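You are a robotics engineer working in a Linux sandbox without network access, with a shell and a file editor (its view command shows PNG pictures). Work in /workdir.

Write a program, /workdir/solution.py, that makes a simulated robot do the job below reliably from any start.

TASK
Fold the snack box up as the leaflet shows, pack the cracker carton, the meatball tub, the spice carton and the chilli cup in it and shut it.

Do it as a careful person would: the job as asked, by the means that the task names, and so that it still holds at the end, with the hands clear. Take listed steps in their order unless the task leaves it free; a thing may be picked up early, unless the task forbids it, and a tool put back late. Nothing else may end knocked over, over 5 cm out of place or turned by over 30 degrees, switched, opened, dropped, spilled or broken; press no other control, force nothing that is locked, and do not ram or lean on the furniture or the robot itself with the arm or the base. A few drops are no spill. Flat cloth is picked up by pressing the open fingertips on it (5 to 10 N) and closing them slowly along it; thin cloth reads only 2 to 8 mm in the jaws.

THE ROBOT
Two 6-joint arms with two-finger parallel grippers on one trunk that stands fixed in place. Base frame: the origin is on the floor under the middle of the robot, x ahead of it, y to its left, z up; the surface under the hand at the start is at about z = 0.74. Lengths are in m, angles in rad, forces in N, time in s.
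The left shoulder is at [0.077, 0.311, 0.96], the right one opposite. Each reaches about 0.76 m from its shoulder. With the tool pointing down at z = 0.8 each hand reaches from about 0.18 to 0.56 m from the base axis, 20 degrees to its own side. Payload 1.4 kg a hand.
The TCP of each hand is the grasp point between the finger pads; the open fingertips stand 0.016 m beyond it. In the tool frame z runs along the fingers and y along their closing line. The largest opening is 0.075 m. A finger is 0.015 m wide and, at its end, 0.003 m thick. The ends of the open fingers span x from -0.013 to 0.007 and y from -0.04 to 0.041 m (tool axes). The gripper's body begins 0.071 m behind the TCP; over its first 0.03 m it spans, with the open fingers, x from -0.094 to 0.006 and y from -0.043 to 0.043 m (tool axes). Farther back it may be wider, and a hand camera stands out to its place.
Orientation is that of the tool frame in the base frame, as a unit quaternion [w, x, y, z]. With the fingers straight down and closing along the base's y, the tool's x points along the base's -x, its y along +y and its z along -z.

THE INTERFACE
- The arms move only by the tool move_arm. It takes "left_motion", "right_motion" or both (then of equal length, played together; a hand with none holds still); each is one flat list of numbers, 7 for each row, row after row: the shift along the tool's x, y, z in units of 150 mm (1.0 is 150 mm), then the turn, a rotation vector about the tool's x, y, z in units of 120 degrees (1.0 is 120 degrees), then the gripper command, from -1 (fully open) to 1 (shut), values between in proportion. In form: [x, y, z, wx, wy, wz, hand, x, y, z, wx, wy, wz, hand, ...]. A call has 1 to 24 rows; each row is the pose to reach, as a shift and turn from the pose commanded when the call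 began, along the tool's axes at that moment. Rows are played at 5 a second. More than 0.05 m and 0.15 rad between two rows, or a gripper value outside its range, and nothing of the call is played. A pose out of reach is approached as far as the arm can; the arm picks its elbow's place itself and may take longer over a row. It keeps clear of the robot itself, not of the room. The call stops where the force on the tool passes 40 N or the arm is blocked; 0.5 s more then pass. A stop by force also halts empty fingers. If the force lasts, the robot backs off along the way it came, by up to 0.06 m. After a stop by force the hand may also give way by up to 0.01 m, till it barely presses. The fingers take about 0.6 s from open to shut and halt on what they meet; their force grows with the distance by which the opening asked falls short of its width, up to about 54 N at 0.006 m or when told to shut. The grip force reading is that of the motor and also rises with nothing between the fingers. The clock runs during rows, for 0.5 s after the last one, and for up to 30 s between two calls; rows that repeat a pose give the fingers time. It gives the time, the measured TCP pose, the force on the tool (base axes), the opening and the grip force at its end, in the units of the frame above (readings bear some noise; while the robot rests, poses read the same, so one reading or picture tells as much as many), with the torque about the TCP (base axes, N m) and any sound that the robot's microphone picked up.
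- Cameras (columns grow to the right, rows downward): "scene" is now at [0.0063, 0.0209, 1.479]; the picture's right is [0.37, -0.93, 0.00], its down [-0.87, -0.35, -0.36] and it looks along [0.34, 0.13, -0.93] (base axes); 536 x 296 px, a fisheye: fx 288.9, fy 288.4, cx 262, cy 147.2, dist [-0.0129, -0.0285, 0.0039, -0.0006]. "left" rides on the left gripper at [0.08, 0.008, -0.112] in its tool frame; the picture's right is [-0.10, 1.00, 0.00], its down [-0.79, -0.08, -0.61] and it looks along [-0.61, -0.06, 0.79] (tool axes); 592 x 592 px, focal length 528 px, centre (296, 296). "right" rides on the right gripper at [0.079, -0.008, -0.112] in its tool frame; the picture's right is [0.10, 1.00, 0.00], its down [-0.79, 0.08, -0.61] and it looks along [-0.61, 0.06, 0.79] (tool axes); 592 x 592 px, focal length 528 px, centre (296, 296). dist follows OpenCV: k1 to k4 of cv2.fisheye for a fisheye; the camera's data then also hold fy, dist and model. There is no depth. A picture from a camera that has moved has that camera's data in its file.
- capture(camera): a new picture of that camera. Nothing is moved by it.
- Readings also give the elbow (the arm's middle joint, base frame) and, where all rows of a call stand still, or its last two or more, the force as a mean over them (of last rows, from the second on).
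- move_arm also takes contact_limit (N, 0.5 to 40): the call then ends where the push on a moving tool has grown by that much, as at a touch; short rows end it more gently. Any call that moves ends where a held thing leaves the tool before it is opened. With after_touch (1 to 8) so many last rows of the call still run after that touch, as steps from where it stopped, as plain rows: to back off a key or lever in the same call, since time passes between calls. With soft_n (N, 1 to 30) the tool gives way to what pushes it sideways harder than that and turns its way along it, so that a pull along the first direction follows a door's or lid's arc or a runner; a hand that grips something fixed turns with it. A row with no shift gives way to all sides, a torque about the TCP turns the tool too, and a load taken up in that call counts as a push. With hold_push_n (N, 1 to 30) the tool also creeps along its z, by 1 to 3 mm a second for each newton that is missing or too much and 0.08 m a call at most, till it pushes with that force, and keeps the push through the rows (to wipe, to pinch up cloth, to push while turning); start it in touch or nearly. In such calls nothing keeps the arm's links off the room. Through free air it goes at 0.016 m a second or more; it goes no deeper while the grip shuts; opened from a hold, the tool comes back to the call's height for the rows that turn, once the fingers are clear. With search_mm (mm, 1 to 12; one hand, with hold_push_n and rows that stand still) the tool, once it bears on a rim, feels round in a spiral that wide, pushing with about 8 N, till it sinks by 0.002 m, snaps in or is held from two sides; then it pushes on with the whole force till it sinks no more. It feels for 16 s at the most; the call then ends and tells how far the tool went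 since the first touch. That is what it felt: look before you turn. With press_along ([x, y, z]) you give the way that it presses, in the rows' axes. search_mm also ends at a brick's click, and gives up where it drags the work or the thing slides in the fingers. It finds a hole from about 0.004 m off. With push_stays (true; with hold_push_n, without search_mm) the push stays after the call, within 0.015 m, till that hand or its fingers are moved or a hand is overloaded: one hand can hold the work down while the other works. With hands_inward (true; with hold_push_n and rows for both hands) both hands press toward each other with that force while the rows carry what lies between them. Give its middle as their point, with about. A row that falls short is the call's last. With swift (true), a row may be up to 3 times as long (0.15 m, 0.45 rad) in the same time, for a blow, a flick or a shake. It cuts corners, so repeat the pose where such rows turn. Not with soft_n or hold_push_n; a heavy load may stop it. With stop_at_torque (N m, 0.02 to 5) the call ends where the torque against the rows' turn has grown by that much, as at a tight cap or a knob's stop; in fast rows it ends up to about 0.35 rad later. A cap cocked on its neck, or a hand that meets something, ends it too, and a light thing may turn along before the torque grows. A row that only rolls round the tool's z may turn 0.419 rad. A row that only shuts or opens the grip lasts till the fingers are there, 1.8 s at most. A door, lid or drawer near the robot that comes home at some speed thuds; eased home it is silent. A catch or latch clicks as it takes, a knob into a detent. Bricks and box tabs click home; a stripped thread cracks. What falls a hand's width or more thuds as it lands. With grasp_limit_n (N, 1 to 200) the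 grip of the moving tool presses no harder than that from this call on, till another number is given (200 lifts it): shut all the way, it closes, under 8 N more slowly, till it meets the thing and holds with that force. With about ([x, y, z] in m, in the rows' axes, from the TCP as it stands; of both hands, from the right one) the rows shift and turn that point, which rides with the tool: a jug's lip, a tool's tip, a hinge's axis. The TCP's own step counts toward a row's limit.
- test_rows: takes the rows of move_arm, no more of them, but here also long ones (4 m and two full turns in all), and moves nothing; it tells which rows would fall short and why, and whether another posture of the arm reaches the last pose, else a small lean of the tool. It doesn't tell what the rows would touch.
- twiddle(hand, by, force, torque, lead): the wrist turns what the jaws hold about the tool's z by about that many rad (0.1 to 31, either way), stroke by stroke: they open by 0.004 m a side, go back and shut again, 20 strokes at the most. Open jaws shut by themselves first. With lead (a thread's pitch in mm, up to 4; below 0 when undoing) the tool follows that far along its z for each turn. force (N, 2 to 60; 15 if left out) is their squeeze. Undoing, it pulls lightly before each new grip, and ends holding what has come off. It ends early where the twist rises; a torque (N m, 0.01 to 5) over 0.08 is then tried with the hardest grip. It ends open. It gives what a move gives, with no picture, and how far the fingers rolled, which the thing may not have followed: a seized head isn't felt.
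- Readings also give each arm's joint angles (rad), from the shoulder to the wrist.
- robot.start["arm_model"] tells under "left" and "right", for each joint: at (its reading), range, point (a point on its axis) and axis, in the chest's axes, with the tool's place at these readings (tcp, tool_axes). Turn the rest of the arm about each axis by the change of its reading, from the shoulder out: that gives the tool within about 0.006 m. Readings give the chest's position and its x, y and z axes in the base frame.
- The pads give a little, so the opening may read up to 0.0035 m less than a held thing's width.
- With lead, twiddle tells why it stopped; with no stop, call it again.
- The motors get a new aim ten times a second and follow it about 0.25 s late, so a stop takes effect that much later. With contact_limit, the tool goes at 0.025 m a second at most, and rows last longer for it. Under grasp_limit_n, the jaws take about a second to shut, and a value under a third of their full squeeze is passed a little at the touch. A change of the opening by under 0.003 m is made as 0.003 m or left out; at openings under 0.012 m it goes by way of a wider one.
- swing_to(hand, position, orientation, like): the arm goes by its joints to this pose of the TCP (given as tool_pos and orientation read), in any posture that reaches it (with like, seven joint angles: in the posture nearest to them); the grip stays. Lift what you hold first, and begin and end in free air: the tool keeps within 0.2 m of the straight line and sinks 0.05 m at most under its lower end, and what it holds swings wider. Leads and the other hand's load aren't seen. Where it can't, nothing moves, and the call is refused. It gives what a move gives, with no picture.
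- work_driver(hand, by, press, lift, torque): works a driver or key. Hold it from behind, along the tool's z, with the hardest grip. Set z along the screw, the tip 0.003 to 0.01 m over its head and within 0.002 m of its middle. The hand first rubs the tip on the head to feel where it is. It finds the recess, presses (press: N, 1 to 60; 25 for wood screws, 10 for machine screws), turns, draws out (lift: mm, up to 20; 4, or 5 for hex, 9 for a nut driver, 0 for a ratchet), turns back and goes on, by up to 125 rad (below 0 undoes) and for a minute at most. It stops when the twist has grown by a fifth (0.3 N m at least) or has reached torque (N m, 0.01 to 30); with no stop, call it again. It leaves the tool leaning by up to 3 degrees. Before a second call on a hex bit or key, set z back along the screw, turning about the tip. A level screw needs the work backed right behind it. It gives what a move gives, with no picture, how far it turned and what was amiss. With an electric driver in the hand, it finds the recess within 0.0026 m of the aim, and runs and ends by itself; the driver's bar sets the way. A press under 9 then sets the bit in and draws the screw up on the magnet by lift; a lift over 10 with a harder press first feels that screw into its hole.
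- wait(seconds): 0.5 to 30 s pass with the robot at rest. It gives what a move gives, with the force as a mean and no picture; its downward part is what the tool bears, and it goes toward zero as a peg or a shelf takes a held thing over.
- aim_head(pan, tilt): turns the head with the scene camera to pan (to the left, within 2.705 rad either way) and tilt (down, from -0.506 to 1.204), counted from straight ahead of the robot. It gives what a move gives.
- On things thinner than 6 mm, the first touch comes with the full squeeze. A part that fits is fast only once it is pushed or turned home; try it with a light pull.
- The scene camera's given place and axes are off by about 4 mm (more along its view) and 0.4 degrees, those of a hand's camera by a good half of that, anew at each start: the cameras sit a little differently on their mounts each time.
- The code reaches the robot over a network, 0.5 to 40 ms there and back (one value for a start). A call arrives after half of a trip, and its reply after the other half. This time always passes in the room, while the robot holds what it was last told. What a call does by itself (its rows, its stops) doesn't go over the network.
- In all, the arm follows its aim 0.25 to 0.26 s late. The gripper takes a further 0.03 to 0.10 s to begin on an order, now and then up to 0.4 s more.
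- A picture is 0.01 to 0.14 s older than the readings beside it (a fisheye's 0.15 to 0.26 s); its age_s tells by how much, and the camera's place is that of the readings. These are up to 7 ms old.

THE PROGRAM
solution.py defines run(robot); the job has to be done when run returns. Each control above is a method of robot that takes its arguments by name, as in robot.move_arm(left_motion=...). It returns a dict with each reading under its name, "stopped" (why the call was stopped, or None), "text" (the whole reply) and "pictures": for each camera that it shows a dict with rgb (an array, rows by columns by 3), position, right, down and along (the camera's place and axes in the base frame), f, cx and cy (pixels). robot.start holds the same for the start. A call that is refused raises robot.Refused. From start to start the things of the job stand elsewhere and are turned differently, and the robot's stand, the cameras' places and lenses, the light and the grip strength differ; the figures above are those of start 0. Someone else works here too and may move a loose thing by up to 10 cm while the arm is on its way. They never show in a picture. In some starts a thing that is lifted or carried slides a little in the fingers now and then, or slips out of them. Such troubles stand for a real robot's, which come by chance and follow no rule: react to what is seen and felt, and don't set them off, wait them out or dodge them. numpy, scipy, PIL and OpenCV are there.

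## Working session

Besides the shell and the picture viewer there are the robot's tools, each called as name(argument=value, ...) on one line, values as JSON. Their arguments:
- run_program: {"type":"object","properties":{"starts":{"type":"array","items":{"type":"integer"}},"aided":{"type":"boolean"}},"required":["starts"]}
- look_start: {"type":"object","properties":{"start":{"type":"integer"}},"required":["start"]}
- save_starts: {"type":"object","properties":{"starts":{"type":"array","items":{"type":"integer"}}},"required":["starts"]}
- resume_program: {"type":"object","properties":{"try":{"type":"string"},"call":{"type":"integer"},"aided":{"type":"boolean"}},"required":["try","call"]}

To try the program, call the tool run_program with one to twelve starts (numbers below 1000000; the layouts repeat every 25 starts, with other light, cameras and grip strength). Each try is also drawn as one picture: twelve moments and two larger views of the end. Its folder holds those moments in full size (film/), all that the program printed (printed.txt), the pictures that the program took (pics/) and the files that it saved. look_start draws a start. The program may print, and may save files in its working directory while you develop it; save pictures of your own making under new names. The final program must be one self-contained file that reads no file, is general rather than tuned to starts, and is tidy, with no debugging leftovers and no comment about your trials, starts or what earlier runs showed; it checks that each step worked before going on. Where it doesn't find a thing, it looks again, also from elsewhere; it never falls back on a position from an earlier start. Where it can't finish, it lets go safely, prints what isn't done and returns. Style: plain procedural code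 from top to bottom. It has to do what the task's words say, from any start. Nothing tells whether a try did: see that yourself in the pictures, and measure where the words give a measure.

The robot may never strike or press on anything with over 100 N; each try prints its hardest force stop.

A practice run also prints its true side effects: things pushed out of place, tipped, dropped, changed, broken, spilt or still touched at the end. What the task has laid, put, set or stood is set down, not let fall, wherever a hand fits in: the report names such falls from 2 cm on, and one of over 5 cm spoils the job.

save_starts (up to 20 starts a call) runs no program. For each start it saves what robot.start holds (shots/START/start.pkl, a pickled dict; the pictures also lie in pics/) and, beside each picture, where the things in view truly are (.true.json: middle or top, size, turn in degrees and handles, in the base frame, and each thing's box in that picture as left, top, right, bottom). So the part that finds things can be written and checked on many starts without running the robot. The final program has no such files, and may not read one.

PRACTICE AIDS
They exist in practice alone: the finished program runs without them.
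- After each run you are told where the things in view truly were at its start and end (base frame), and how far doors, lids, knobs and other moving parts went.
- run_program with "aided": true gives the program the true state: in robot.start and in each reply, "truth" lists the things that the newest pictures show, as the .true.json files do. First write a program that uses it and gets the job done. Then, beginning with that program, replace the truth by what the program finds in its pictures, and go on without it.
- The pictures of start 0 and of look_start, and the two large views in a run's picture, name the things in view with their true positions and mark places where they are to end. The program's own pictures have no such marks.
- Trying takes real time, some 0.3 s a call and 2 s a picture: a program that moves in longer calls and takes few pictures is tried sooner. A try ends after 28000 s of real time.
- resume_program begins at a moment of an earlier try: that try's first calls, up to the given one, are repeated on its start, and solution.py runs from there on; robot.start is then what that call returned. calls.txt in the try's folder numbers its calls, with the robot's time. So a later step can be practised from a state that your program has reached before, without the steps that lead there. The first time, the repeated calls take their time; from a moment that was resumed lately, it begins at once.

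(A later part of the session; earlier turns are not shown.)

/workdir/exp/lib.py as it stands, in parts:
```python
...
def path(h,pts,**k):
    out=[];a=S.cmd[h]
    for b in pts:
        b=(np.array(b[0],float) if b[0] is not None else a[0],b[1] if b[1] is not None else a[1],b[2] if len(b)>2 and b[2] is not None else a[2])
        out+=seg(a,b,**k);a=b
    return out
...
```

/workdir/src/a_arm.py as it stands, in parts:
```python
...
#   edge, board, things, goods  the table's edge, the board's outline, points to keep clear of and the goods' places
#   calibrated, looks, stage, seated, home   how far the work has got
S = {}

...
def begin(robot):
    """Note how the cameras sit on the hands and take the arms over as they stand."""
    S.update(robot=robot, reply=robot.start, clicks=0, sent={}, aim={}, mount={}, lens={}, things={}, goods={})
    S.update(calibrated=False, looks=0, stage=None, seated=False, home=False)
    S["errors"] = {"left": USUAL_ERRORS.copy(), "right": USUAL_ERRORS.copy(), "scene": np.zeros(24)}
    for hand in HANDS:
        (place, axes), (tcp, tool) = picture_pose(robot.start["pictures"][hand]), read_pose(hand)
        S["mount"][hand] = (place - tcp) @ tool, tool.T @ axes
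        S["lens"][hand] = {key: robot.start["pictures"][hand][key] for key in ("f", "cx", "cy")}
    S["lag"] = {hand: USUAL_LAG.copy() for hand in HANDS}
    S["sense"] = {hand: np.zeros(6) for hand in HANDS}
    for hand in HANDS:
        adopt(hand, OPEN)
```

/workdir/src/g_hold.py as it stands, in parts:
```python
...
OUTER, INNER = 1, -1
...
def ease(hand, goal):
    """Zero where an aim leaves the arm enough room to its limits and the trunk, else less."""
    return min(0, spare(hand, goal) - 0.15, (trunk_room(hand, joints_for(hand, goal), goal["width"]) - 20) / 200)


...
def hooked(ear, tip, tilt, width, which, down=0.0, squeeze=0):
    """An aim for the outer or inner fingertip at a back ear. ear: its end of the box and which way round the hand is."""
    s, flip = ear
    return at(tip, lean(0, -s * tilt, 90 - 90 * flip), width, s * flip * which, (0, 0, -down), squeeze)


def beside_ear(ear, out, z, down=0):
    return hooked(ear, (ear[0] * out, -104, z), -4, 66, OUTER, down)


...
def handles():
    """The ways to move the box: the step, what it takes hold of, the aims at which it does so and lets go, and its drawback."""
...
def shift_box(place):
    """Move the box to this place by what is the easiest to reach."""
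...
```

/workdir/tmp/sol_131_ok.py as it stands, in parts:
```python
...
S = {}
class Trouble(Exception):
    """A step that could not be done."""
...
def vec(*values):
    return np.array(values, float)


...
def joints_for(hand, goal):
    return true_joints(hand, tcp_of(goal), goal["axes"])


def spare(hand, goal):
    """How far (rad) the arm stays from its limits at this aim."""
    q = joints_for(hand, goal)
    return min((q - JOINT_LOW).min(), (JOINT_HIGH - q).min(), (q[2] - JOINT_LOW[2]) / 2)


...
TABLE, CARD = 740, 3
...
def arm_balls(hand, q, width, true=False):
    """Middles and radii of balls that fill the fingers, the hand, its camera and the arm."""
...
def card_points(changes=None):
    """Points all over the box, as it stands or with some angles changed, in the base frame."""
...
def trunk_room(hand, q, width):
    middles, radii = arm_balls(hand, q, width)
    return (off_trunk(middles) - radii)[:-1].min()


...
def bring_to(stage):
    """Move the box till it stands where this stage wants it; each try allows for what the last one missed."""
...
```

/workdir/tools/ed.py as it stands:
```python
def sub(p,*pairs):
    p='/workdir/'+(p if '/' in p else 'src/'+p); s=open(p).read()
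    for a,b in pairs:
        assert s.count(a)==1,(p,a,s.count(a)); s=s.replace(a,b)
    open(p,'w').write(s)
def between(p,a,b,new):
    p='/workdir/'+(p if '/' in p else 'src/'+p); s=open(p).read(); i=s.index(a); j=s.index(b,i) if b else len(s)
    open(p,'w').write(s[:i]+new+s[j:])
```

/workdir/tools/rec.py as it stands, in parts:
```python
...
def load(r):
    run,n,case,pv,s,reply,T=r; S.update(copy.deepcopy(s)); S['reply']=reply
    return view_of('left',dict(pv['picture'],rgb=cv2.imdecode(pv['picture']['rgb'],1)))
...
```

```bash
cd /workdir && python3 - <<'E'
import sys; sys.path.insert(0,'tools')
from ed import *
between('src/g_hold.py','def shift_box(place):',None,'''def shift_box(place):
    """Move the box to this place by what is the easiest to reach; where room is short, a slide goes only part of the way."""
    first, options = S["box"], []

    def comfort(goal):
        card, (middles, radii) = card_points(), arm_balls("right", joints_for("right", goal), goal["width"], true=True)
        things = KDTree(np.vstack([*S["things"].values(), card[card[:, 2] > TABLE + 60]]))
        return min(ease("right", goal), ((things.query(middles)[0] - radii).min() - 25) / 100)

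    taking = [min(comfort(goal), (step is slide) * (goal["tip"][0] - S["edge"] - 15) / 100) for step, _, goal, _, _ in handles()]
    for share in (1, 0.6, 0.3):
        S["box"] = first + share * (place - first)
        options += [(min(at_first, comfort(goal)) - drawback - (1 - share) / 5, step, handle, S["box"])
                    for (step, handle, _, goal, drawback), at_first in zip(handles(), taking) if share == 1 or step is slide]
    S["box"] = first
    if not options:
        raise Trouble("there is nothing to move the box by")
    _, step, handle, place = max(options, key=lambda option: option[0])
    step(handle, place)
''')
E
cat > tools/handle3.py <<'E'
"""simulate bring_to('near side') from many places in every layout"""
import sys,pickle,copy,glob; sys.path.insert(0,'/workdir/exp2')
import dev; from dev import *
lay={}
for d in sorted(glob.glob('/workdir/runs/1[23][0-9]_*')):
    k=int(d.split('start')[1])%25
    if k in lay: continue
    try: M=pickle.load(open(d+'/marks.pkl','rb'))
    except Exception: continue
    c=[m for m in sorted(M) if M[m][0].get('calibrated') and M[m][0]['angles']['near side']<5]
    if c: lay[k]=M[c[0]]
def parts(goal):
    q=joints_for('right',goal); m,r=arm_balls('right',q,goal['width'],true=True)
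    return spare('right',goal),trunk_room('right',q,goal['width']),(KDTree(np.vstack([*S['things'].values()])).query(m)[0]-r).min()
seq=[]
def fake(ear,place):
    a=parts(beside_ear(ear,145,0)); ot=beside_ear(ear,145,0)['tip'][0]-S['edge']; S['box']=place; b=parts(hooked(ear,(95*ear[0],-104,3),6,43,INNER))
    seq.append((ear,place.round(),np.minimum(a,b),ot))
dev.slide=fake
dev.attempt=lambda p,step,*a:step(*a)
rng=np.random.default_rng(1)
for k in sorted(lay)[int(sys.argv[1])::2]:
    s,r,T,_=lay[k]; S.update(copy.deepcopy(s)); S['reply']=r; bad=[]; n=0; multi=0
    for i in range(60):
        p=vec(rng.uniform(280,540),rng.uniform(-330,-70),rng.uniform(-30,30)); S['box']=p; S['stage']=None; cp=card_points()
        if min(KDTree(v[:,:2]).query(cp[:,:2])[0].min() for v in (S['things']['board'],S['things']['leaflet']))<15 or p[0]<S['edge']+70: continue
        seq.clear(); n+=1
        try: dev.bring_to('near side'); ok=True
        except Trouble: ok=False
        multi+=len(seq)>1
        w=np.min([x[2] for x in seq],0) if seq else vec(1,99,99); ot=min([x[3] for x in seq]+[99])
        if not ok or w[0]<0.02 or w[1]<0 or w[2]<8 or ot<0: bad.append((p.round(),ok,len(seq),w.round(2),round(ot)))
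    print(k,'edge %.0f leaflet %.0f'%(S['edge'],S['things']['leaflet'][:,0].min()),'n',n,'multi',multi,'bad',len(bad))
    for b in bad[:4]: print('    ',*b)
E
(python3 tools/handle3.py 0 > tmp/h0.txt & python3 tools/handle3.py 1 > tmp/h1.txt; wait); cat tmp/h0.txt tmp/h1.txt
```

```text
0 edge 207 leaflet 561 n 14 multi 0 bad 0
2 edge 246 leaflet 636 n 35 multi 0 bad 0
4 edge 195 leaflet 554 n 14 multi 0 bad 0
6 edge 195 leaflet 555 n 32 multi 0 bad 0
8 edge 291 leaflet 708 n 18 multi 0 bad 0
10 edge 288 leaflet 661 n 36 multi 0 bad 0
12 edge 195 leaflet 528 n 17 multi 0 bad 0
14 edge 249 leaflet 658 n 34 multi 0 bad 0
16 edge 195 leaflet 624 n 40 multi 0 bad 0
18 edge 297 leaflet 656 n 16 multi 0 bad 0
20 edge 249 leaflet 621 n 14 multi 0 bad 0
22 edge 246 leaflet 650 n 41 multi 0 bad 0
1 edge 195 leaflet 539 n 10 multi 0 bad 0
3 edge 195 leaflet 538 n 19 multi 16 bad 0
5 edge 297 leaflet 679 n 27 multi 0 bad 0
7 edge 249 leaflet 610 n 29 multi 0 bad 0
9 edge 198 leaflet 554 n 22 multi 0 bad 0
11 edge 195 leaflet 522 n 24 multi 0 bad 0
13 edge 243 leaflet 640 n 24 multi 0 bad 0
15 edge 198 leaflet 604 n 14 multi 0 bad 0
17 edge 240 leaflet 650 n 33 multi 0 bad 0
19 edge 195 leaflet 570 n 10 multi 0 bad 0
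21 edge 291 leaflet 669 n 19 multi 0 bad 0
24 edge 243 leaflet 611 n 38 multi 0 bad 0
```

```bash
cd /workdir && cat >> tools/handle3.py <<'E'
E
sed -e 's/for k in sorted(lay)\[int(sys.argv\[1\])::2\]:/lay[112]=pickle.load(open("\/workdir\/runs\/133_start1112\/marks.pkl","rb"))[271]\nfor k in (3,112):/' -e 's/^        multi+=len(seq)>1/        multi+=len(seq)>1; print(p.round(),[(x[0],x[1],x[2].round(1)) for x in seq])/' -e 's/range(60)/range(36)/' -e 's/S\[.box.\]=p; S/p=p if i else vec(344,-230,-3); S["box"]=p; S/' tools/handle3.py > tools/handle4.py; python3 tools/handle4.py
```

```text
[ 344. -230.   -3.] [((1, 1), array([ 373., -233.,   -1.]), array([  0.6, 178.1,  29.3])), ((-1, -1), array([ 407., -236.,    1.]), array([  0.3,  22.2, 197.1]))]
[ 287. -134.    2.] [((1, 1), array([ 351., -195.,    1.]), array([  0.4, 179.8,  51.5])), ((1, 1), array([ 376., -219.,    0.]), array([  0.6, 177.4,  25.7])), ((-1, 1), array([ 405., -246.,   -0.]), array([  0.4,  27.1, 196. ]))]
[ 366. -125.  -12.] [((1, 1), array([ 382., -191.,   -5.]), array([  0.2, 178.6,  30.9])), ((-1, -1), array([ 393., -235.,    0.]), array([  0.4,  25.9, 210.6]))]
[ 333. -262.   15.] [((-1, 1), array([ 393., -235.,    0.]), array([  0.5,  18.5, 205.9]))]
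[ 290. -193.   -2.] [((1, 1), array([ 352., -218.,   -1.]), array([  0.5, 171.6,  50.9])), ((1, 1), array([ 377., -228.,   -0.]), array([  0.6, 177.5,  25.4])), ((-1, 1), array([ 405., -240.,    0.]), array([  0.4,  25.6, 195. ]))]
[ 296. -163.   21.] [((1, 1), array([ 354., -206.,    8.]), array([  0.6, 178. ,  37.1])), ((-1, 1), array([ 393., -235.,    0.]), array([  0.4,  23.4, 205.9]))]
[ 318. -117.   11.] [((1, 1), array([ 363., -188.,    4.]), array([  0.5, 177.7,  35.3])), ((-1, 1), array([ 393., -235.,    0.]), array([  0.4,  23. , 205.9]))]
[ 330. -309.   21.] [((-1, 1), array([ 393., -235.,    0.]), array([  0.6,  33.3, 205.9]))]
[ 351. -328.    9.] [((-1, 1), array([ 393., -235.,    0.]), array([  0.6,  20.4, 205.9]))]
[ 286. -155.   25.] [((1, 1), array([ 350., -203.,   10.]), array([  0.6, 178.1,  39.5])), ((-1, 1), array([ 393., -235.,    0.]), array([  0.4,  23.4, 205.9]))]
[ 344. -130.  -17.] [((1, 1), array([ 373., -193.,   -7.]), array([  0.2, 176.3,  42.6])), ((-1, -1), array([ 393., -235.,    0.]), array([  0.4,  14.3, 210.6]))]
[ 323. -232.  -11.] [((1, 1), array([ 365., -234.,   -4.]), array([  0.5, 175.9,  42.3])), ((-1, -1), array([ 393., -235.,    0.]), array([  0.3,   9. , 210.6]))]
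[ 282. -262.   -5.] [((1, 1), array([ 348., -246.,   -2.]), array([  0.7, 155.2,  52.8])), ((1, 1), array([ 375., -239.,   -1.]), array([  0.6, 177.6,  26.2])), ((-1, 1), array([ 405., -232.,    1.]), array([  0.4,  23. , 193.7]))]
[ 308. -165.   -7.] [((1, 1), array([ 359., -207.,   -3.]), array([  0.4, 173.6,  48.2])), ((-1, -1), array([ 393., -235.,    0.]), array([  0.3,   5.2, 210.6]))]
[ 369. -189.  -18.] [((1, 1), array([ 383., -216.,   -7.]), array([  0.3, 178.9,  31.6])), ((-1, -1), array([ 400., -248.,    5.]), array([  0.3,  23.8, 195.6]))]
3 edge 195 leaflet 538 n 15 multi 12 bad 0
[ 344. -230.   -3.] [((1, 1), array([ 373., -233.,   -1.]), array([  0.6, 179. ,  19.3])), ((-1, -1), array([ 407., -236.,    1.]), array([  0.3,  18.1, 185.5]))]
[ 299. -263.   16.] [((1, -1), array([ 355., -246.,    6.]), array([  0.3, 180.5,  23.3])), ((-1, 1), array([ 393., -235.,    0.]), array([  0.4,  16.1, 200.5]))]
[ 309. -277.  -13.] [((1, 1), array([ 359., -252.,   -5.]), array([  0.6, 150.8,  41.9])), ((-1, -1), array([ 393., -235.,    0.]), array([  0.2,  -1.8, 197.8]))]
[ 362. -249.    5.] [((-1, 1), array([ 393., -235.,    0.]), array([  0.4,  18.5, 200.5]))]
[ 329. -228.  -16.] [((1, 1), array([ 367., -232.,   -6.]), array([  0.5, 161.1,  34.5])), ((-1, -1), array([ 393., -235.,    0.]), array([  0.2,   4.5, 197.8]))]
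[ 313. -272.    4.] [((1, 1), array([ 361., -250.,    1.]), array([  0.7, 179.5,  26.3])), ((-1, 1), array([ 393., -235.,    0.]), array([  0.4,  11.2, 200.5]))]
[300. -80.   2.] [((1, 1), array([ 356., -173.,    1.]), array([  0.3, 180.7,  29.5])), ((-1, 1), array([ 393., -235.,    0.]), array([  0.2,   5.2, 200.5]))]
112 edge 195 leaflet 518 n 7 multi 6 bad 1
     [ 309. -277.  -13.] True 2 [ 0.2 -1.8 41.9] 10
```

```bash
cd /workdir && python3 - <<'E'
import sys; sys.path.insert(0,'tools')
from ed import *
sub('src/g_hold.py',('where room is short, a slide goes only part of the way."""','if need be, a slide stops short of the leaflet."""'),
('''    for share in (1, 0.6, 0.3):
        S["box"] = first + share * (place - first)
''','''    for short in (0, 10, 20, 30):
        S["box"] = place - short * X
'''),('(1 - share) / 5','short / 200'),('if share == 1 or step is slide','if step is slide or not short'))
E
python3 tools/handle4.py; (python3 tools/handle3.py 0 > tmp/h0.txt & python3 tools/handle3.py 1 > tmp/h1.txt; wait); cat tmp/h0.txt tmp/h1.txt | grep -v "multi 0 bad 0"
```

```text
[ 344. -230.   -3.] [((1, 1), array([ 373., -235.,    0.]), array([  0.6, 178.1,  27.8])), ((-1, 1), array([ 407., -235.,    0.]), array([  0.4,  23.2, 193.5])), ((-1, 1), array([ 393., -235.,    0.]), array([  0.5,  57.1, 205.9]))]
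[ 287. -134.    2.] [((1, 1), array([ 373., -235.,    0.]), array([  0.4, 178.3,  27.8])), ((-1, 1), array([ 407., -235.,    0.]), array([  0.4,  23.2, 193.5])), ((-1, 1), array([ 393., -235.,    0.]), array([  0.5,  57.1, 205.9]))]
[ 366. -125.  -12.] [((-1, -1), array([ 393., -235.,    0.]), array([  0.5,   1.4, 210.6]))]
[ 333. -262.   15.] [((-1, 1), array([ 393., -235.,    0.]), array([  0.5,  18.5, 205.9]))]
[ 290. -193.   -2.] [((1, 1), array([ 373., -235.,    0.]), array([  0.5, 171.6,  27.8])), ((-1, 1), array([ 407., -235.,    0.]), array([  0.4,  23.2, 193.5])), ((-1, 1), array([ 393., -235.,    0.]), array([  0.5,  57.1, 205.9]))]
[ 296. -163.   21.] [((1, 1), array([ 373., -235.,    0.]), array([  0.6, 178. ,  27.8])), ((-1, 1), array([ 407., -235.,    0.]), array([  0.4,  23.2, 193.5])), ((-1, 1), array([ 393., -235.,    0.]), array([  0.5,  57.1, 205.9]))]
[ 318. -117.   11.] [((1, 1), array([ 373., -235.,    0.]), array([  0.5, 177.7,  27.8])), ((-1, 1), array([ 407., -235.,    0.]), array([  0.4,  23.2, 193.5])), ((-1, 1), array([ 393., -235.,    0.]), array([  0.5,  57.1, 205.9]))]
[ 330. -309.   21.] [((-1, 1), array([ 393., -235.,    0.]), array([  0.6,  33.3, 205.9]))]
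[ 351. -328.    9.] [((-1, 1), array([ 393., -235.,    0.]), array([  0.6,  20.4, 205.9]))]
[ 286. -155.   25.] [((1, 1), array([ 373., -235.,    0.]), array([  0.6, 178.1,  27.8])), ((-1, 1), array([ 407., -235.,    0.]), array([  0.4,  23.2, 193.5])), ((-1, 1), array([ 393., -235.,    0.]), array([  0.5,  57.1, 205.9]))]
[ 344. -130.  -17.] [((1, 1), array([ 373., -235.,    0.]), array([  0.2, 176.3,  27.8])), ((-1, 1), array([ 407., -235.,    0.]), array([  0.4,  23.2, 193.5])), ((-1, 1), array([ 393., -235.,    0.]), array([  0.5,  57.1, 205.9]))]
[ 323. -232.  -11.] [((1, 1), array([ 373., -235.,    0.]), array([  0.5, 175.9,  27.8])), ((-1, 1), array([ 407., -235.,    0.]), array([  0.4,  23.2, 193.5])), ((-1, 1), array([ 393., -235.,    0.]), array([  0.5,  57.1, 205.9]))]
[ 282. -262.   -5.] [((1, 1), array([ 373., -235.,    0.]), array([  0.6, 155.2,  27.8])), ((-1, 1), array([ 407., -235.,    0.]), array([  0.4,  23.2, 193.5])), ((-1, 1), array([ 393., -235.,    0.]), array([  0.5,  57.1, 205.9]))]
[ 308. -165.   -7.] [((1, 1), array([ 373., -235.,    0.]), array([  0.4, 173.6,  27.8])), ((-1, 1), array([ 407., -235.,    0.]), array([  0.4,  23.2, 193.5])), ((-1, 1), array([ 393., -235.,    0.]), array([  0.5,  57.1, 205.9]))]
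[ 369. -189.  -18.] [((1, 1), array([ 373., -235.,    0.]), array([  0.3, 178.3,  27.8])), ((-1, 1), array([ 407., -235.,    0.]), array([  0.4,  23.2, 193.5])), ((-1, 1), array([ 393., -235.,    0.]), array([  0.5,  57.1, 205.9]))]
3 edge 195 leaflet 538 n 15 multi 11 bad 0
[ 344. -230.   -3.] [((1, 1), array([ 363., -235.,    0.]), array([  0.6, 179. ,  26.6])), ((-1, -1), array([ 393., -235.,    0.]), array([  0.2,   9.5, 197.8]))]
[ 299. -263.   16.] [((1, 1), array([ 363., -235.,    0.]), array([  0.7, 179.2,  26.6])), ((-1, -1), array([ 393., -235.,    0.]), array([  0.2,   9.5, 197.8]))]
[ 309. -277.  -13.] [((1, 1), array([ 363., -235.,    0.]), array([  0.6, 150.8,  26.6])), ((-1, -1), array([ 393., -235.,    0.]), array([  0.2,   9.5, 197.8]))]
[ 362. -249.    5.] [((-1, 1), array([ 393., -235.,    0.]), array([  0.4,  18.5, 200.5]))]
[ 329. -228.  -16.] [((1, 1), array([ 363., -235.,    0.]), array([  0.5, 161.1,  26.6])), ((-1, -1), array([ 393., -235.,    0.]), array([  0.2,   9.5, 197.8]))]
[ 313. -272.    4.] [((1, 1), array([ 363., -235.,    0.]), array([  0.7, 179.5,  26.6])), ((-1, -1), array([ 393., -235.,    0.]), array([  0.2,   9.5, 197.8]))]
[300. -80.   2.] [((1, 1), array([ 363., -235.,    0.]), array([  0.3, 179.9,  26.6])), ((-1, -1), array([ 393., -235.,    0.]), array([  0.2,   9.5, 197.8]))]
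112 edge 195 leaflet 518 n 7 multi 6 bad 0
3 edge 195 leaflet 538 n 19 multi 16 bad 0
```

```bash
cd /workdir && python3 - <<'E'
import sys; sys.path.insert(0,'tools')
from ed import *
sub('src/g_hold.py',('''    _, step, handle, place = max(options, key=lambda option: option[0])
    step(handle, place)
''','''    _, step, handle, place = max(options, key=lambda option: option[0] - S["missed"].count(option[2]) / 25)
    S["missed"].append(handle)
    step(handle, place)
    S["missed"] = []
'''))
sub('src/a_arm.py',('things={}, goods={})','things={}, goods={}, missed=[])'),
('''#   calibrated, looks, stage, seated, home   how far the work has got
''','''#   missed                      the handles by which the box has just failed to be moved
#   calibrated, looks, stage, seated, home   how far the work has got
'''))
E
cat > tools/moved.py <<'E'
"""where did things jump without a hand near them?"""
import pickle,glob,sys,numpy as np
n=0
for f in sorted(glob.glob('/workdir/runs/1[01][0-9]_*/log.pkl')+glob.glob('/workdir/runs/127_*/log.pkl')+glob.glob('/workdir/runs/129_*/log.pkl')+glob.glob('/workdir/runs/13[0-9]_*/log.pkl')):
    L=pickle.load(open(f,'rb'))
    if len(L)<300: continue
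    n+=1
    for a,b in zip(L,L[1:]):
        for k in ('snack box','cracker carton','meatball tub','spice carton','chilli cup','goods board'):
            if k in a['truth'] and k in b['truth']:
                d=np.linalg.norm(np.subtract(a['truth'][k]['centre'],b['truth'][k]['centre']))
                w=b['where']
                if d>0.025 and not any(x in w for x in ('slide','carry','take_along','transfer','raise_back_wall')) and (k in('snack box','goods board')): print(f.split('/')[3],b['n'],k,'%.0f'%(1000*d),w[-70:])
print(n)
E
python3 tools/moved.py | tail -40; grep -h "not where it was" runs/1[0-3][0-9]_*/log.txt runs/1[0-3][0-9]_*/printed.txt | sed 's/.*Trying/Trying/' | sort | uniq -c
```

```text
110_start12 729 snack box 25 fold_wings:99>flatten_wing:248>flatten:96
110_start16 470 snack box 38 turn_back_ear:202>crease:64
110_start22 327 snack box 27 raise_front_wall:115
111_start19 703 snack box 27 fold_wings:99>flatten_wing:251>flatten:98
111_start29 334 snack box 26 raise_front_wall:117
111_start33 684 snack box 26 fold_wings:99>flatten_wing:251>flatten:98
127_start1003 687 snack box 26 fold_wings:99>flatten_wing:251>flatten:98
127_start1009 303 snack box 25 raise_front_wall:117
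127_start1011 714 snack box 26 fold_wings:99>flatten_wing:251>flatten:98
127_start1015 304 snack box 26 raise_front_wall:117
129_start1001 1045 snack box 29 pack_goods:163>pack:140>seek:378>stand_up:368
129_start1001 1156 snack box 50 pack_goods:163>pack:140>seek:378>stand_up:368
129_start1001 1212 snack box 49 pack_goods:163>pack:140>seek:378>stand_up:368
129_start1002 993 snack box 42 pack_goods:163>pack:140>seek:378>stand_up:368
129_start1002 1138 snack box 38 pack_goods:163>pack:153>look:229>measure:206>snap_from:58>swing:111
129_start1004 874 snack box 46 pack_goods:163>pack:140>seek:378>stand_up:368
129_start1004 930 snack box 43 pack_goods:163>pack:140>seek:378>stand_up:368
129_start1004 984 snack box 43 pack_goods:163>pack:140>seek:378>stand_up:368
129_start1009 305 snack box 27 raise_front_wall:117
129_start1009 933 snack box 30 pack_goods:163>pack:140>seek:378>stand_up:368
129_start1011 303 snack box 25 raise_front_wall:117
129_start1011 970 snack box 33 pack_goods:163>pack:140>seek:378>stand_up:368
129_start1011 1024 snack box 43 pack_goods:163>pack:140>seek:378>stand_up:368
129_start1011 1077 snack box 40 pack_goods:163>pack:140>seek:378>stand_up:368
129_start1012 683 snack box 26 fold_wings:99>flatten_wing:251>flatten:98
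129_start1015 963 snack box 47 pack_goods:163>pack:140>seek:378>stand_up:368
129_start1015 1076 snack box 26 pack_goods:163>pack:140>seek:378>stand_up:368
129_start1015 1189 snack box 35 pack_goods:163>pack:140>seek:378>stand_up:368
129_start1015 1275 snack box 38 pack_goods:163>pack:140>seek:378>stand_up:368
129_start1019 322 snack box 25 raise_front_wall:117
129_start1019 927 snack box 39 pack_goods:163>pack:140>seek:378>stand_up:368
129_start1019 980 snack box 25 pack_goods:163>pack:140>seek:378>stand_up:368
129_start1019 1036 snack box 49 pack_goods:163>pack:140>seek:378>stand_up:368
129_start1019 1092 snack box 47 pack_goods:163>pack:140>seek:378>stand_up:368
129_start1019 1182 snack box 48 pack_goods:163>pack:140>seek:378>stand_up:368
130_start1017 1050 snack box 34 pack_goods:163>pack:140>seek:394>stand_up:383
130_start1021 964 snack box 27 pack_goods:163>pack:140>seek:394>stand_up:383
130_start1022 690 snack box 26 fold_wings:99>flatten_wing:251>flatten:98
133_start1100 1385 snack box 26 raise_front_wall:117
104
     53 Trying again: the box is not where it was
      2 Trying again: the chilli cup is not where it was
      8 Trying again: the cracker carton is not where it was
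     10 Trying again: the meatball tub is not where it was
      1 Trying again: the spice carton is not where it was
```

```bash
cd /workdir && cat src/i_pack.py
```

```text
# ------------------------------------------------------------------ seeing the goods

# name: length, width, height, the colour that it is printed with and its place in the box
GOODS = {"cracker carton": (66, 44, 24, (165, 50, 55), (-40, -37)), "meatball tub": (56, 56, 26, (55, 55, 55), (36, -41)),
         "spice carton": (52, 36, 22, (45, 125, 85), (40, 21)), "chilli cup": (44, 44, 24, (195, 95, 70), (-38, 25))}
CREAM = (200, 196, 185)
GROUND = (24, 0.25, 0), (55, 1, 999)  # between which hues, saturations and brightnesses the card and the board show
SHEEN = 45  # that the lamps add to a glossy top in a close view
WORKTOP = (500, 80), 400  # the middle of the area in which the head searches for the goods, and how far it reaches


def is_round(name):
    return GOODS[name][0] == GOODS[name][1]


def likeness(name, yaw, step, blur, sheen):
    """A picture of a good's top on a dark ground, the part of it that is to be compared, the top alone and its inked part."""
    length, width, _, ink, _ = GOODS[name]
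    half = int((np.hypot(length, width * (not is_round(name))) / 2 + 6) / step)
    grid = step * (np.moveaxis(np.mgrid[:4 * half + 2, :4 * half + 2, :1], 0, -1)[:, :, 0] / 2 - half - 0.25) @ rot(Z, yaw)
    u, v = 2 * abs(grid[..., 0]) / length, 2 * grid[..., 1] / width
    if is_round(name):
        beyond, writing = (np.hypot(u, v) - 1) * width / 2, np.hypot(u, v) < 0.64
        inked = np.select([abs(np.hypot(u, v) - 0.815) < 0.04, np.hypot(u, v) < 0.5], [1, 0.22])
    else:
        beyond, writing = np.maximum((u - 1) * length, (abs(v) - 1) * width) / 2, (u < 0.55) & (abs(v - 0.32) < 0.25)
        inked = np.select([writing, (u < 0.9) & (abs(v - 0.32) < 0.42), (u < 0.7) & (abs(v + 0.5) < 0.13)], [0.5, 0, 0.7], 1)
    colours = np.where(beyond[..., None] < 0, CREAM + inked[..., None] * (vec(*ink) - CREAM) + sheen, 70)
    parts = (beyond < 2 * blur) & ~writing, beyond < -blur, (beyond < -blur) & (inked == 1)
    return [cv2.resize(np.float32(image), None, fx=0.5, fy=0.5, interpolation=cv2.INTER_AREA)
            for image in (cv2.GaussianBlur(colours, (0, 0), 2 * blur / step), *parts)]


def match_good(view, name, middle, reach, floor, yaws):
    """The place (x, y, yaw) within reach of the middle at which the view looks most like a good on this floor, and how much."""
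    top = vec(*middle[:2], TABLE + floor + GOODS[name][2])
    blur = max(1.15, 0.9 * np.linalg.norm(top - camera_pose(view)[0]) / view["lens"]["f"])
    (step, sheen), results = (2, 0) if view["camera"] == "scene" else (0.8, SHEEN), []
    count = int((reach + 46) / step)
    pixels = project(view, top + step * np.moveaxis(np.mgrid[-count:count + 1, -count:count + 1, :1], 0, -1)[:, :, 0])
    image, clear = cv2.GaussianBlur(sample(view["rgb"], pixels) + 3, (0, 0), 1 / step), np.float32(sample(view["clear"], pixels))

    def pattern(rgb):
        return rgb[..., 2] / cv2.GaussianBlur(rgb[..., 1] + rgb[..., 2], (0, 0), 4 * blur / step) - 0.5

    def mean(plane, weights):
        return cv2.matchTemplate(plane, weights / weights.sum(), cv2.TM_CCORR)

    seen, ground = pattern(image), cv2.inRange(cv2.cvtColor(image, cv2.COLOR_RGB2HSV), *GROUND) / np.float32(255)
    for yaw in yaws[:1] if is_round(name) else yaws:
        colours, compared, alone, inked = likeness(name, yaw, step, blur, sheen)
        wanted = pattern(colours) - np.average(pattern(colours), weights=compared)
        spreads = (mean(seen**2, compared) - mean(seen, compared)**2 + 3e-4) * np.average(wanted**2, weights=compared)
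        score = cv2.matchTemplate(seen, wanted * compared, cv2.TM_CCORR) / compared.sum() / np.sqrt(spreads)
        shown, printed = np.dstack([mean(image[..., i], alone) for i in range(3)]), colours[alone > 0.5].mean(0)
        tint = np.min([np.ptp(np.log(shown / (printed + more * sheen)), axis=2) for more in (-1, 0, 1.5)], axis=0)
        score -= np.maximum(0, tint - 0.15) + 2 * np.maximum(0, 0.85 - mean(clear, alone))
        if view["camera"] != "scene" and not is_round(name):
            score -= 0.5 * np.maximum(0, mean(ground, inked) - 0.08)
        cell = vec(*np.unravel_index(score.argmax(), score.shape))
        results.append((score.max(), *top[:2] + step * (cell + len(alone) // 2 - count), yaw))
    return vec(*max(results)[1:]), max(results)[0]


def floor_at(place):
    if (abs(to_box(vec(*place[:2], TABLE))[:2]) < (BASE_X, BASE_Y)).all():
        return CARD
    return BOARD_TOP * (cv2.pointPolygonTest(S["board"], tuple(place[:2]), False) > 0)


def sight(view, name, near, reach, yaws=range(0, 360, 10), least=0.57):
    """The place of an upright good in a hand's view, or None where it is not within reach of this place."""
    place = match_good(view, name, near, reach, floor_at(near), yaws)[0]
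    place, score = match_good(view, name, place, 12, floor_at(place), place[2] + np.arange(-7.5, 8, 1.5))
    return place if score > least else None


def find_goods(lost=None):
    """See from the head roughly where the board is, and the goods that are not packed or are lost."""
    park()
    view = snap("scene")
    S["board"] = find_board(view)
    S["things"]["board"] = board_points(35)
    for name in GOODS:
        if name == lost or not is_packed(name):
            S["goods"][name] = match_good(view, name, *WORKTOP, BOARD_TOP, range(0, 360, 10))[0]


def views_of(place, count, steep):
    """The left hand's views of a place: first the handiest, then each from as far round from the others as can be."""
    spot, here, sides = vec(*place[:2], TABLE + 30), read_joints("left"), []
    goals = outlooks("left", [spot], 30, (190, 300), steep)
    goals.sort(key=lambda goal: np.linalg.norm(joints_for("left", goal) - here))
    options = [(unit(tcp_of(goal) + goal["axes"] @ S["mount"]["left"][0] - spot), goal) for goal in goals]
    while options and len(sides) < count:
        side, goal = options.pop(np.argmin([max([-1] + [side @ other for other in sides]) for side, _ in options]))
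        view = snap_from("left", goal)
        if view:
            sides.append(side)
            yield view


def locate(name, wanted=1):
    """Measure with the left hand's camera where a good stands upright. Tells how many of the views wanted agree on it."""
    places = []
    for view in views_of(S["goods"][name], 2 + wanted, 0.8):
        place = sight(view, name, S["goods"][name], 100)
        if place is not None:
            S["goods"][name] = place
            places.append(place[:2])
        if len(places) == wanted:
            break
    return sum(np.linalg.norm(place - places[0]) < 9 for place in places)


def good_points(name):
    """Points round a good's sides, in the base frame."""
    (length, width, height, _, _), place = GOODS[name], S["goods"][name]
    outline = CIRCLE if is_round(name) else np.clip(1.5 * np.vstack([CIRCLE, CIRCLE @ rot(Z, 15)]), -1, 1)
    outline = (outline * vec(length, width, 0) / 2) @ rot(Z, place[2]).T + vec(*place[:2], TABLE + floor_at(place))
    return np.vstack([outline + level * height * Z for level in (0.4, 1)])


def is_packed(name):
    """Whether the good stands in the box, clear of where the wings and the flap go in."""
    points = to_box(good_points(name))[:, :2] if name in S["goods"] else np.inf
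    return bool(np.all((points > vec(-81, -76)) & (points < vec(81, 57))))


# ------------------------------------------------------------------ seeking a good that may have fallen

# between which hues, saturations and brightnesses each good's body shows, and how well a fit has to agree with that
SHADES = {"cracker carton": ((-20, 0.3, 0.2), (17, 1, 9), 0.3), "meatball tub": ((-60, 0, 0), (300, 0.32, 0.47), 0.12),
          "spice carton": ((65, 0.25, 0), (175, 1, 9), 0.25), "chilli cup": ((11, 0.6, 0.3), (35, 1, 9), 0.16)}
PALE = (-60, 0, 0.35), (300, 0.62, 9)  # the same for lids and labels


def skin(name):
    """Points all over a good, from its middle, their normals and whether they lie on its pale lid or label."""
    length, width, height = GOODS[name][:3]

    def beyond(x, y, z):
        tapered = np.hypot(x, y) - width / 2 + 0.15 * (height / 2 - z)
        side = tapered if is_round(name) else np.maximum(abs(x) - length / 2, abs(y) - width / 2)
        return np.maximum(side, abs(z) - height / 2)

    points = np.random.default_rng(0).uniform(-34, 34, (40000, 3))
    points = points[abs(beyond(*points.T)) < 0.5][:400]
    normals, (x, y, z) = unit(np.transpose([beyond(*(points + way / 9).T) - beyond(*points.T) for way in (X, Y, Z)])), points.T
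    label = (normals[:, 2] > 0.9) & (abs(x / length) < 0.45) & (abs(y / width - 0.16) < 0.21)
    return points, normals, z > height / 2 - 4 if is_round(name) else label


def clear_of_box(view):
    """The pixels of a hand's view in which no panel hides what lies at the goods' height."""
    (eye, axes), lens, size = camera_pose(view), view["lens"], len(view["rgb"])
    rows, columns = np.mgrid[4:size:8, 4:size:8]
    rays = np.c_[columns.ravel() - lens["cx"], rows.ravel() - lens["cy"], [lens["f"]] * rows.size] @ axes.T
    free = first_hit(placed_panels(), eye, eye + rays * (TABLE + 20 - eye[2]) / np.minimum(rays[:, 2:], -1))[1] > 0
    return cv2.resize(np.uint8(free).reshape(rows.shape), (size, size))


def evidence(view, name):
    """How much each pixel speaks for the good's body, and how much for its pale parts; what is hidden or dim says nothing."""
    hsv, clear = cv2.cvtColor(view["rgb"], cv2.COLOR_RGB2HSV), cv2.erode(np.uint8(view["clear"]), np.ones((25, 25)))
    hsv[..., 0] = ((hsv[..., 0] + 60) % 360 - 60) * (hsv[..., 1] > 0.25)
    hsv[..., 2] /= np.percentile(hsv[clear > 0, 2], 70)
    body = cv2.morphologyEx(cv2.inRange(hsv, *SHADES[name][:2]) * clear, cv2.MORPH_TOPHAT, np.ones((110, 110))) > 0
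    pale, beside = cv2.inRange(hsv, *PALE) > 0, np.minimum(0.4, 3 * cv2.blur(np.float32(body), (45, 45)))
    shown = body | (clear * clear_of_box(view) > 0) & (hsv[..., 2] > 0.35)
    return [cv2.GaussianBlur(np.float32(shown * image), (0, 0), 2)
            for image in (np.where(body, 1, -0.6), np.select([body, pale], [0, beside], -0.8))]


def fit_solid(views, name, near, reach, count=1500):
    """The middle and the axes with which a good, lying in any way, best explains the views, and how well it does.

    Poses are sown where the views show the good's colour; the best are then varied less and less.
    """
    (points, normals, pale), chance = skin(name), np.random.default_rng(0)
    images, flips = [evidence(view, name) for view in views], Rotation.create_group("O").as_matrix()
    middles = vec(*near[:2], TABLE + 40) + chance.uniform(-1, 1, (20 * count, 3)) * (reach, reach, 30)
    votes = sum(np.sqrt(sample(cv2.blur(np.float32(body > 0), (70, 70)), project(view, middles[None]))[0] + 0.01)
                for view, (body, _) in zip(views, images))
    middles, turns = middles[np.argsort(-votes)[:count]], Rotation.random(count, chance).as_matrix()
    for spread in np.geomspace(12, 0.6, 16):
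        middles[:, 0] = np.maximum(middles[:, 0], S["edge"] + 20)
        middles[:, 2] = np.clip(middles[:, 2], TABLE + floor_at(near) - 3 - (turns[:, 2] @ points.T).min(1), TABLE + 70)
        spots, facing, gains, areas = middles[:, None] + points @ turns.swapaxes(1, 2), normals @ turns.swapaxes(1, 2), 0, 0
        for view, (body, lid) in zip(views, images):
            pixels, area = project(view, spots), np.einsum("npi,ni->np", facing, unit(camera_pose(view)[0] - middles)).clip(0)
            gains += (area * np.where(pale, sample(lid, pixels), sample(body, pixels))).sum(1)
            areas += area.sum(1)
        parents = np.repeat(np.argsort(-gains)[:count // 15], 15)
        best = middles[parents[0]], turns[parents[0]], (gains / areas)[parents[0]]
        middles = middles[parents] + chance.normal(0, spread, (count, 3))
        turns = Rotation.from_rotvec(chance.normal(0, spread / 35, (count, 3))).as_matrix() @ turns[parents]
        turns[::4] = turns[::4] @ chance.choice(flips, len(turns[::4]))
    return best


def trace(name):
    """The middle and the axes of a good that lies in any way near where it is thought to be, or None."""
    views, middle = [], S["goods"][name]
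    for count, reach in ((3, 100), (4, 30)):
        views += views_of(middle, count, 0.6)
        middle, axes, share = fit_solid(views, name, middle, reach) if views else (None, None, 0)
        if share < SHADES[name][2]:
            return None
    return middle, axes


def places_to_search(name):
    yield S["goods"][name]
    find_goods(name)
    yield S["goods"][name]
    yield S["box"]
    yield from (S["board"] + S["board"].mean(0)) / 2
    yield from np.linspace(S["box"][:2], S["board"].mean(0), 4)[1:3]


# ------------------------------------------------------------------ packing

GRIP_HEIGHT = 9  # of the fingertips over a good's foot
GRIP_FORCE = 10  # what the light cartons bear


def round_good(place, toward, by, width):
    """The aim that has the jaws round a good; the gripper leans toward a bearing with its camera underneath."""
    axes, height = lean(toward, by, -90), floor_at(place) + GRIP_HEIGHT + max(0, by - 30) / 2
    return aim(vec(*place[:2], TABLE + height) + 4 * axes[:, 2] * [1, 1, 0], axes, width)


def grips(name):
    """The widths across which a good can be gripped, each with the bearings on its top that are square to the closing line."""
    length, width = GOODS[name][:2]
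    return [(width, range(0, 360, 15))] if is_round(name) else [(width, (0, 180)), (length, (90, 270))]


def margins(name, width):
    """A function that is zero where an aim leaves the arm room to its limits and to all but this good, else less."""
    others, panels = [good_points(other) for other in GOODS if other != name], placed_panels()
    room = room_around("left", min(OPEN, width), [S["things"]["leaflet"], board_points(BOARD_TOP + 3), *others])

    def margin(goal):
        jaws = goal["tip"] + np.outer([-0.5, 0.5], (width + 8) * goal["axes"][:, 1])
        astride_wall = first_hit(panels, jaws[0], jaws[1:])[1][0] < 0
        return min(-0.2 * astride_wall, spare("left", goal) - 0.14, (room(joints_for("left", goal)) - 3) / 100)

    return margin


def carrying(pick, put):
    """The way from over one place to over the other, high only near the box's walls."""
    inward, back = (shoulder("left") - pick["tip"]) * [1, 1, 0], (pick["tip"] - put["tip"]) * [1, 1, 0]
    lifted = moved(pick, (45 if np.linalg.norm(to_box(pick["tip"])[:2]) > 200 else 72) * Z)
    return [lifted, dict(lifted, tip=lifted["tip"] + unit(inward) * max(0, np.linalg.norm(inward) - 470)),
            dict(put, tip=put["tip"] + 0.45 * back + 72 * Z), moved(put, 68 * Z)]


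def before_grip(pick):
    """The aim that has the jaws in front of the good that this one grips."""
    return moved(backed(pick, 50), 12 * Z)


def along_way(margin, pick, put):
    way = carrying(pick, put)
    return min(margin(goal) for goal in steps(way[0], way, 60, 20))


def plan_transfer(name):
    """The aims that pick the good up and put it down with the same lean, and the place that it then has."""
    place, target, plans = S["goods"][name], from_box([*GOODS[name][4], 0]), []
    inward = bearing(shoulder("left") - place)
    for span, turns in grips(name):
        wide, narrow = margins(name, span + 18), margins(name, span + 8)
        for by in range(15, 50, 3):
            picks = [(min(wide(goal), wide(before_grip(goal))) - abs(wrap(place[2] + turn - inward)) / 2e4, turn, goal)
                     for turn in turns for goal in [round_good(place, place[2] + turn, by, span)]]
            puts = [(narrow(goal) - abs(toward - 90) / 2e3 * (not is_round(name)) - abs(toward - 105) / 2e4, toward, goal)
                    for toward in range(90, 136 if is_round(name) else 103, 3)
                    for goal in [round_good(target, S["box"][2] + toward, by, span)]]
            (first, turn, pick), (second, toward, put) = (max(options, key=lambda option: option[0]) for options in (picks, puts))
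            packed = vec(*target[:2], S["box"][2] + toward - turn)
            plans.append((first + second + along_way(wide, pick, put) - by / 2e3 - 0.02 * (span > 60), pick, put, packed))
    return max(plans, key=lambda plan: plan[0])[1:]


def free_spot(name):
    """A handy point of the board with no other good near it."""
    others = KDTree(np.vstack([good_points(other) for other in GOODS if other != name]))

    def worth(point):
        room = min(60, others.query(point)[0], 10 + cv2.pointPolygonTest(S["board"], tuple(point[:2]), True))
        return room - abs(np.linalg.norm((point - shoulder("left"))[:2]) - 340) / 20

    return max(board_points(BOARD_TOP), key=worth)


def plan_righting(name, middle, frame):
    """The aims that pick up a good that lies so and set it on the board so nearly upright that it comes to stand."""
    (length, width, height, _, _), spot, plans = GOODS[name], free_spot(name), []
    for span, turns in grips(name):
        margin, pairs = margins(name, span + 18), []

        def options(point, turn, towards, leans):
            goals = [(by, aim(point + 4 * axes[:, 2], axes, span)) for toward in towards for by in leans
                     for axes in [turn @ lean(toward, by, -90)] if axes[2, 2] < -0.5]
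            rated = [(min(margin(backed(goal, far)) for far in range(0, 61, 15)), by, goal) for by, goal in goals]
            return [(room, by, goal, joints_for("left", goal)) for room, by, goal in rated if room > -0.07]

        puts = options(spot + 22 * Z, np.eye(3), range(0, 360, 30), range(-36, 46, 9))
        for first, before, pick, start in options(middle, frame, turns, range(-180, 180, 9)):
            for second, after, put, end in puts:
                tilt = np.radians(abs(wrap(before - after)))
                rise = ((length + width - span) * np.sin(tilt) + height * abs(np.cos(tilt))) / 2
                awkward = tilt**2 + abs(pick["axes"][2, 1]) + 0.4 * pick["axes"][2, 2] + np.linalg.norm(end - start) / 10
                pairs.append((first + second - awkward / 20, pick, dict(put, tip=put["tip"] + (rise - 21) * Z)))
        for worth, pick, put in sorted(pairs, key=lambda pair: -pair[0])[:40]:
            plans.append((worth + margin(put) + along_way(margin, pick, put), pick, put))
    if not plans:
        raise Trouble("the " + name + " lies where the hand can't take it")
    return max(plans, key=lambda plan: plan[0])[1:]


def opened(goal, by=18):
    return dict(goal, width=min(OPEN, goal["width"] + by), squeeze=0)


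def come_to(pick):
    """Bring the open jaws in front of the good that this aim grips."""
    set_jaws("left", opened(pick)["width"])
    swing("left", before_grip(opened(pick)), rest=3)


def set_down(goal):
    """Lower the held good to this aim and let go of it."""
    move("left", [moved(goal, 12 * Z)], step=12, persist=0)
    move("left", [moved(goal, -1.5 * Z, force=-0.7 * Z)], step=4, rest=1, persist=0)
    loose = opened(dict(goal, tip=read_tip("left")), 8)
    move("left", [loose], rest=2)
    move("left", [moved(loose, 20 * Z), moved(loose, 68 * Z)], step=14)


def take_along(name, pick, put, slack):
    """Close the jaws on a good, to within the slack of its width, carry it and set it down; else it is put back."""
    span = pick["width"]
    pick, put = (dict(goal, squeeze=span) for goal in (pick, put))
    move("left", [pick], rest=9, grasp_limit_n=GRIP_FORCE)
    if not -slack < read_width("left") - span < 3:
        raise Trouble("the jaws did not close on the " + name)
    try:
        move("left", carrying(pick, put), step=20, rest=2, persist=0)
        if read_width("left") < span - slack - 5:
            raise Trouble("the " + name + " slipped out")
        if not box_in_place():
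            raise Trouble("the box is not where it was")
    except Trouble:
        if read_width("left") > span - slack - 5:
            move("left", carrying(pick, put)[1::-1], step=20, persist=0)
            set_down(pick)
        raise
    finally:
        S["goods"][name] = vec(*read_tip("left")[:2], 0)
    set_down(put)


def transfer(name):
    """Take an upright good from where it was seen to its place in the box."""
    pick, put, packed = plan_transfer(name)
    place, closing = S["goods"][name], pick["axes"][:, 1]
    come_to(pick)
    seen = sight(snap("left"), name, place, 20, place[2] + vec(-12, 0, 12), 0.4)
    if seen is None or np.linalg.norm((seen - place) * [1, 1, not is_round(name)]) > 10:
        raise Trouble("the " + name + " is not where it was")
    pick["tip"] += closing * (closing[:2] @ (seen - place)[:2])
    move("left", [moved(opened(pick), z * Z) for z in (30, 0)], step=10, rest=1)
    take_along(name, pick, put, 5 if is_round(name) else 9)
    S["goods"][name] = packed


def stand_up(name, middle, axes):
    """Take a good that lies so and stand it on a free spot of the board."""
    S["goods"][name] = vec(*middle[:2], 0)
    pick, put = plan_righting(name, middle, axes)
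    come_to(pick)
    move("left", [backed(opened(pick), far) for far in (45, 0)], step=10, rest=1)
    take_along(name, pick, put, 11)


def seek(name):
    """Search everywhere for a good that may have fallen or been moved, and stand it up. Tells whether it was found."""
    for near in places_to_search(name):
        S["goods"][name] = vec(*near[:2], 0)
        sightings = locate(name, 2)
        pose = sightings < 2 and trace(name)
        if pose:
            stand_up(name, *pose)
        if pose or sightings:
            return True
    return False
```

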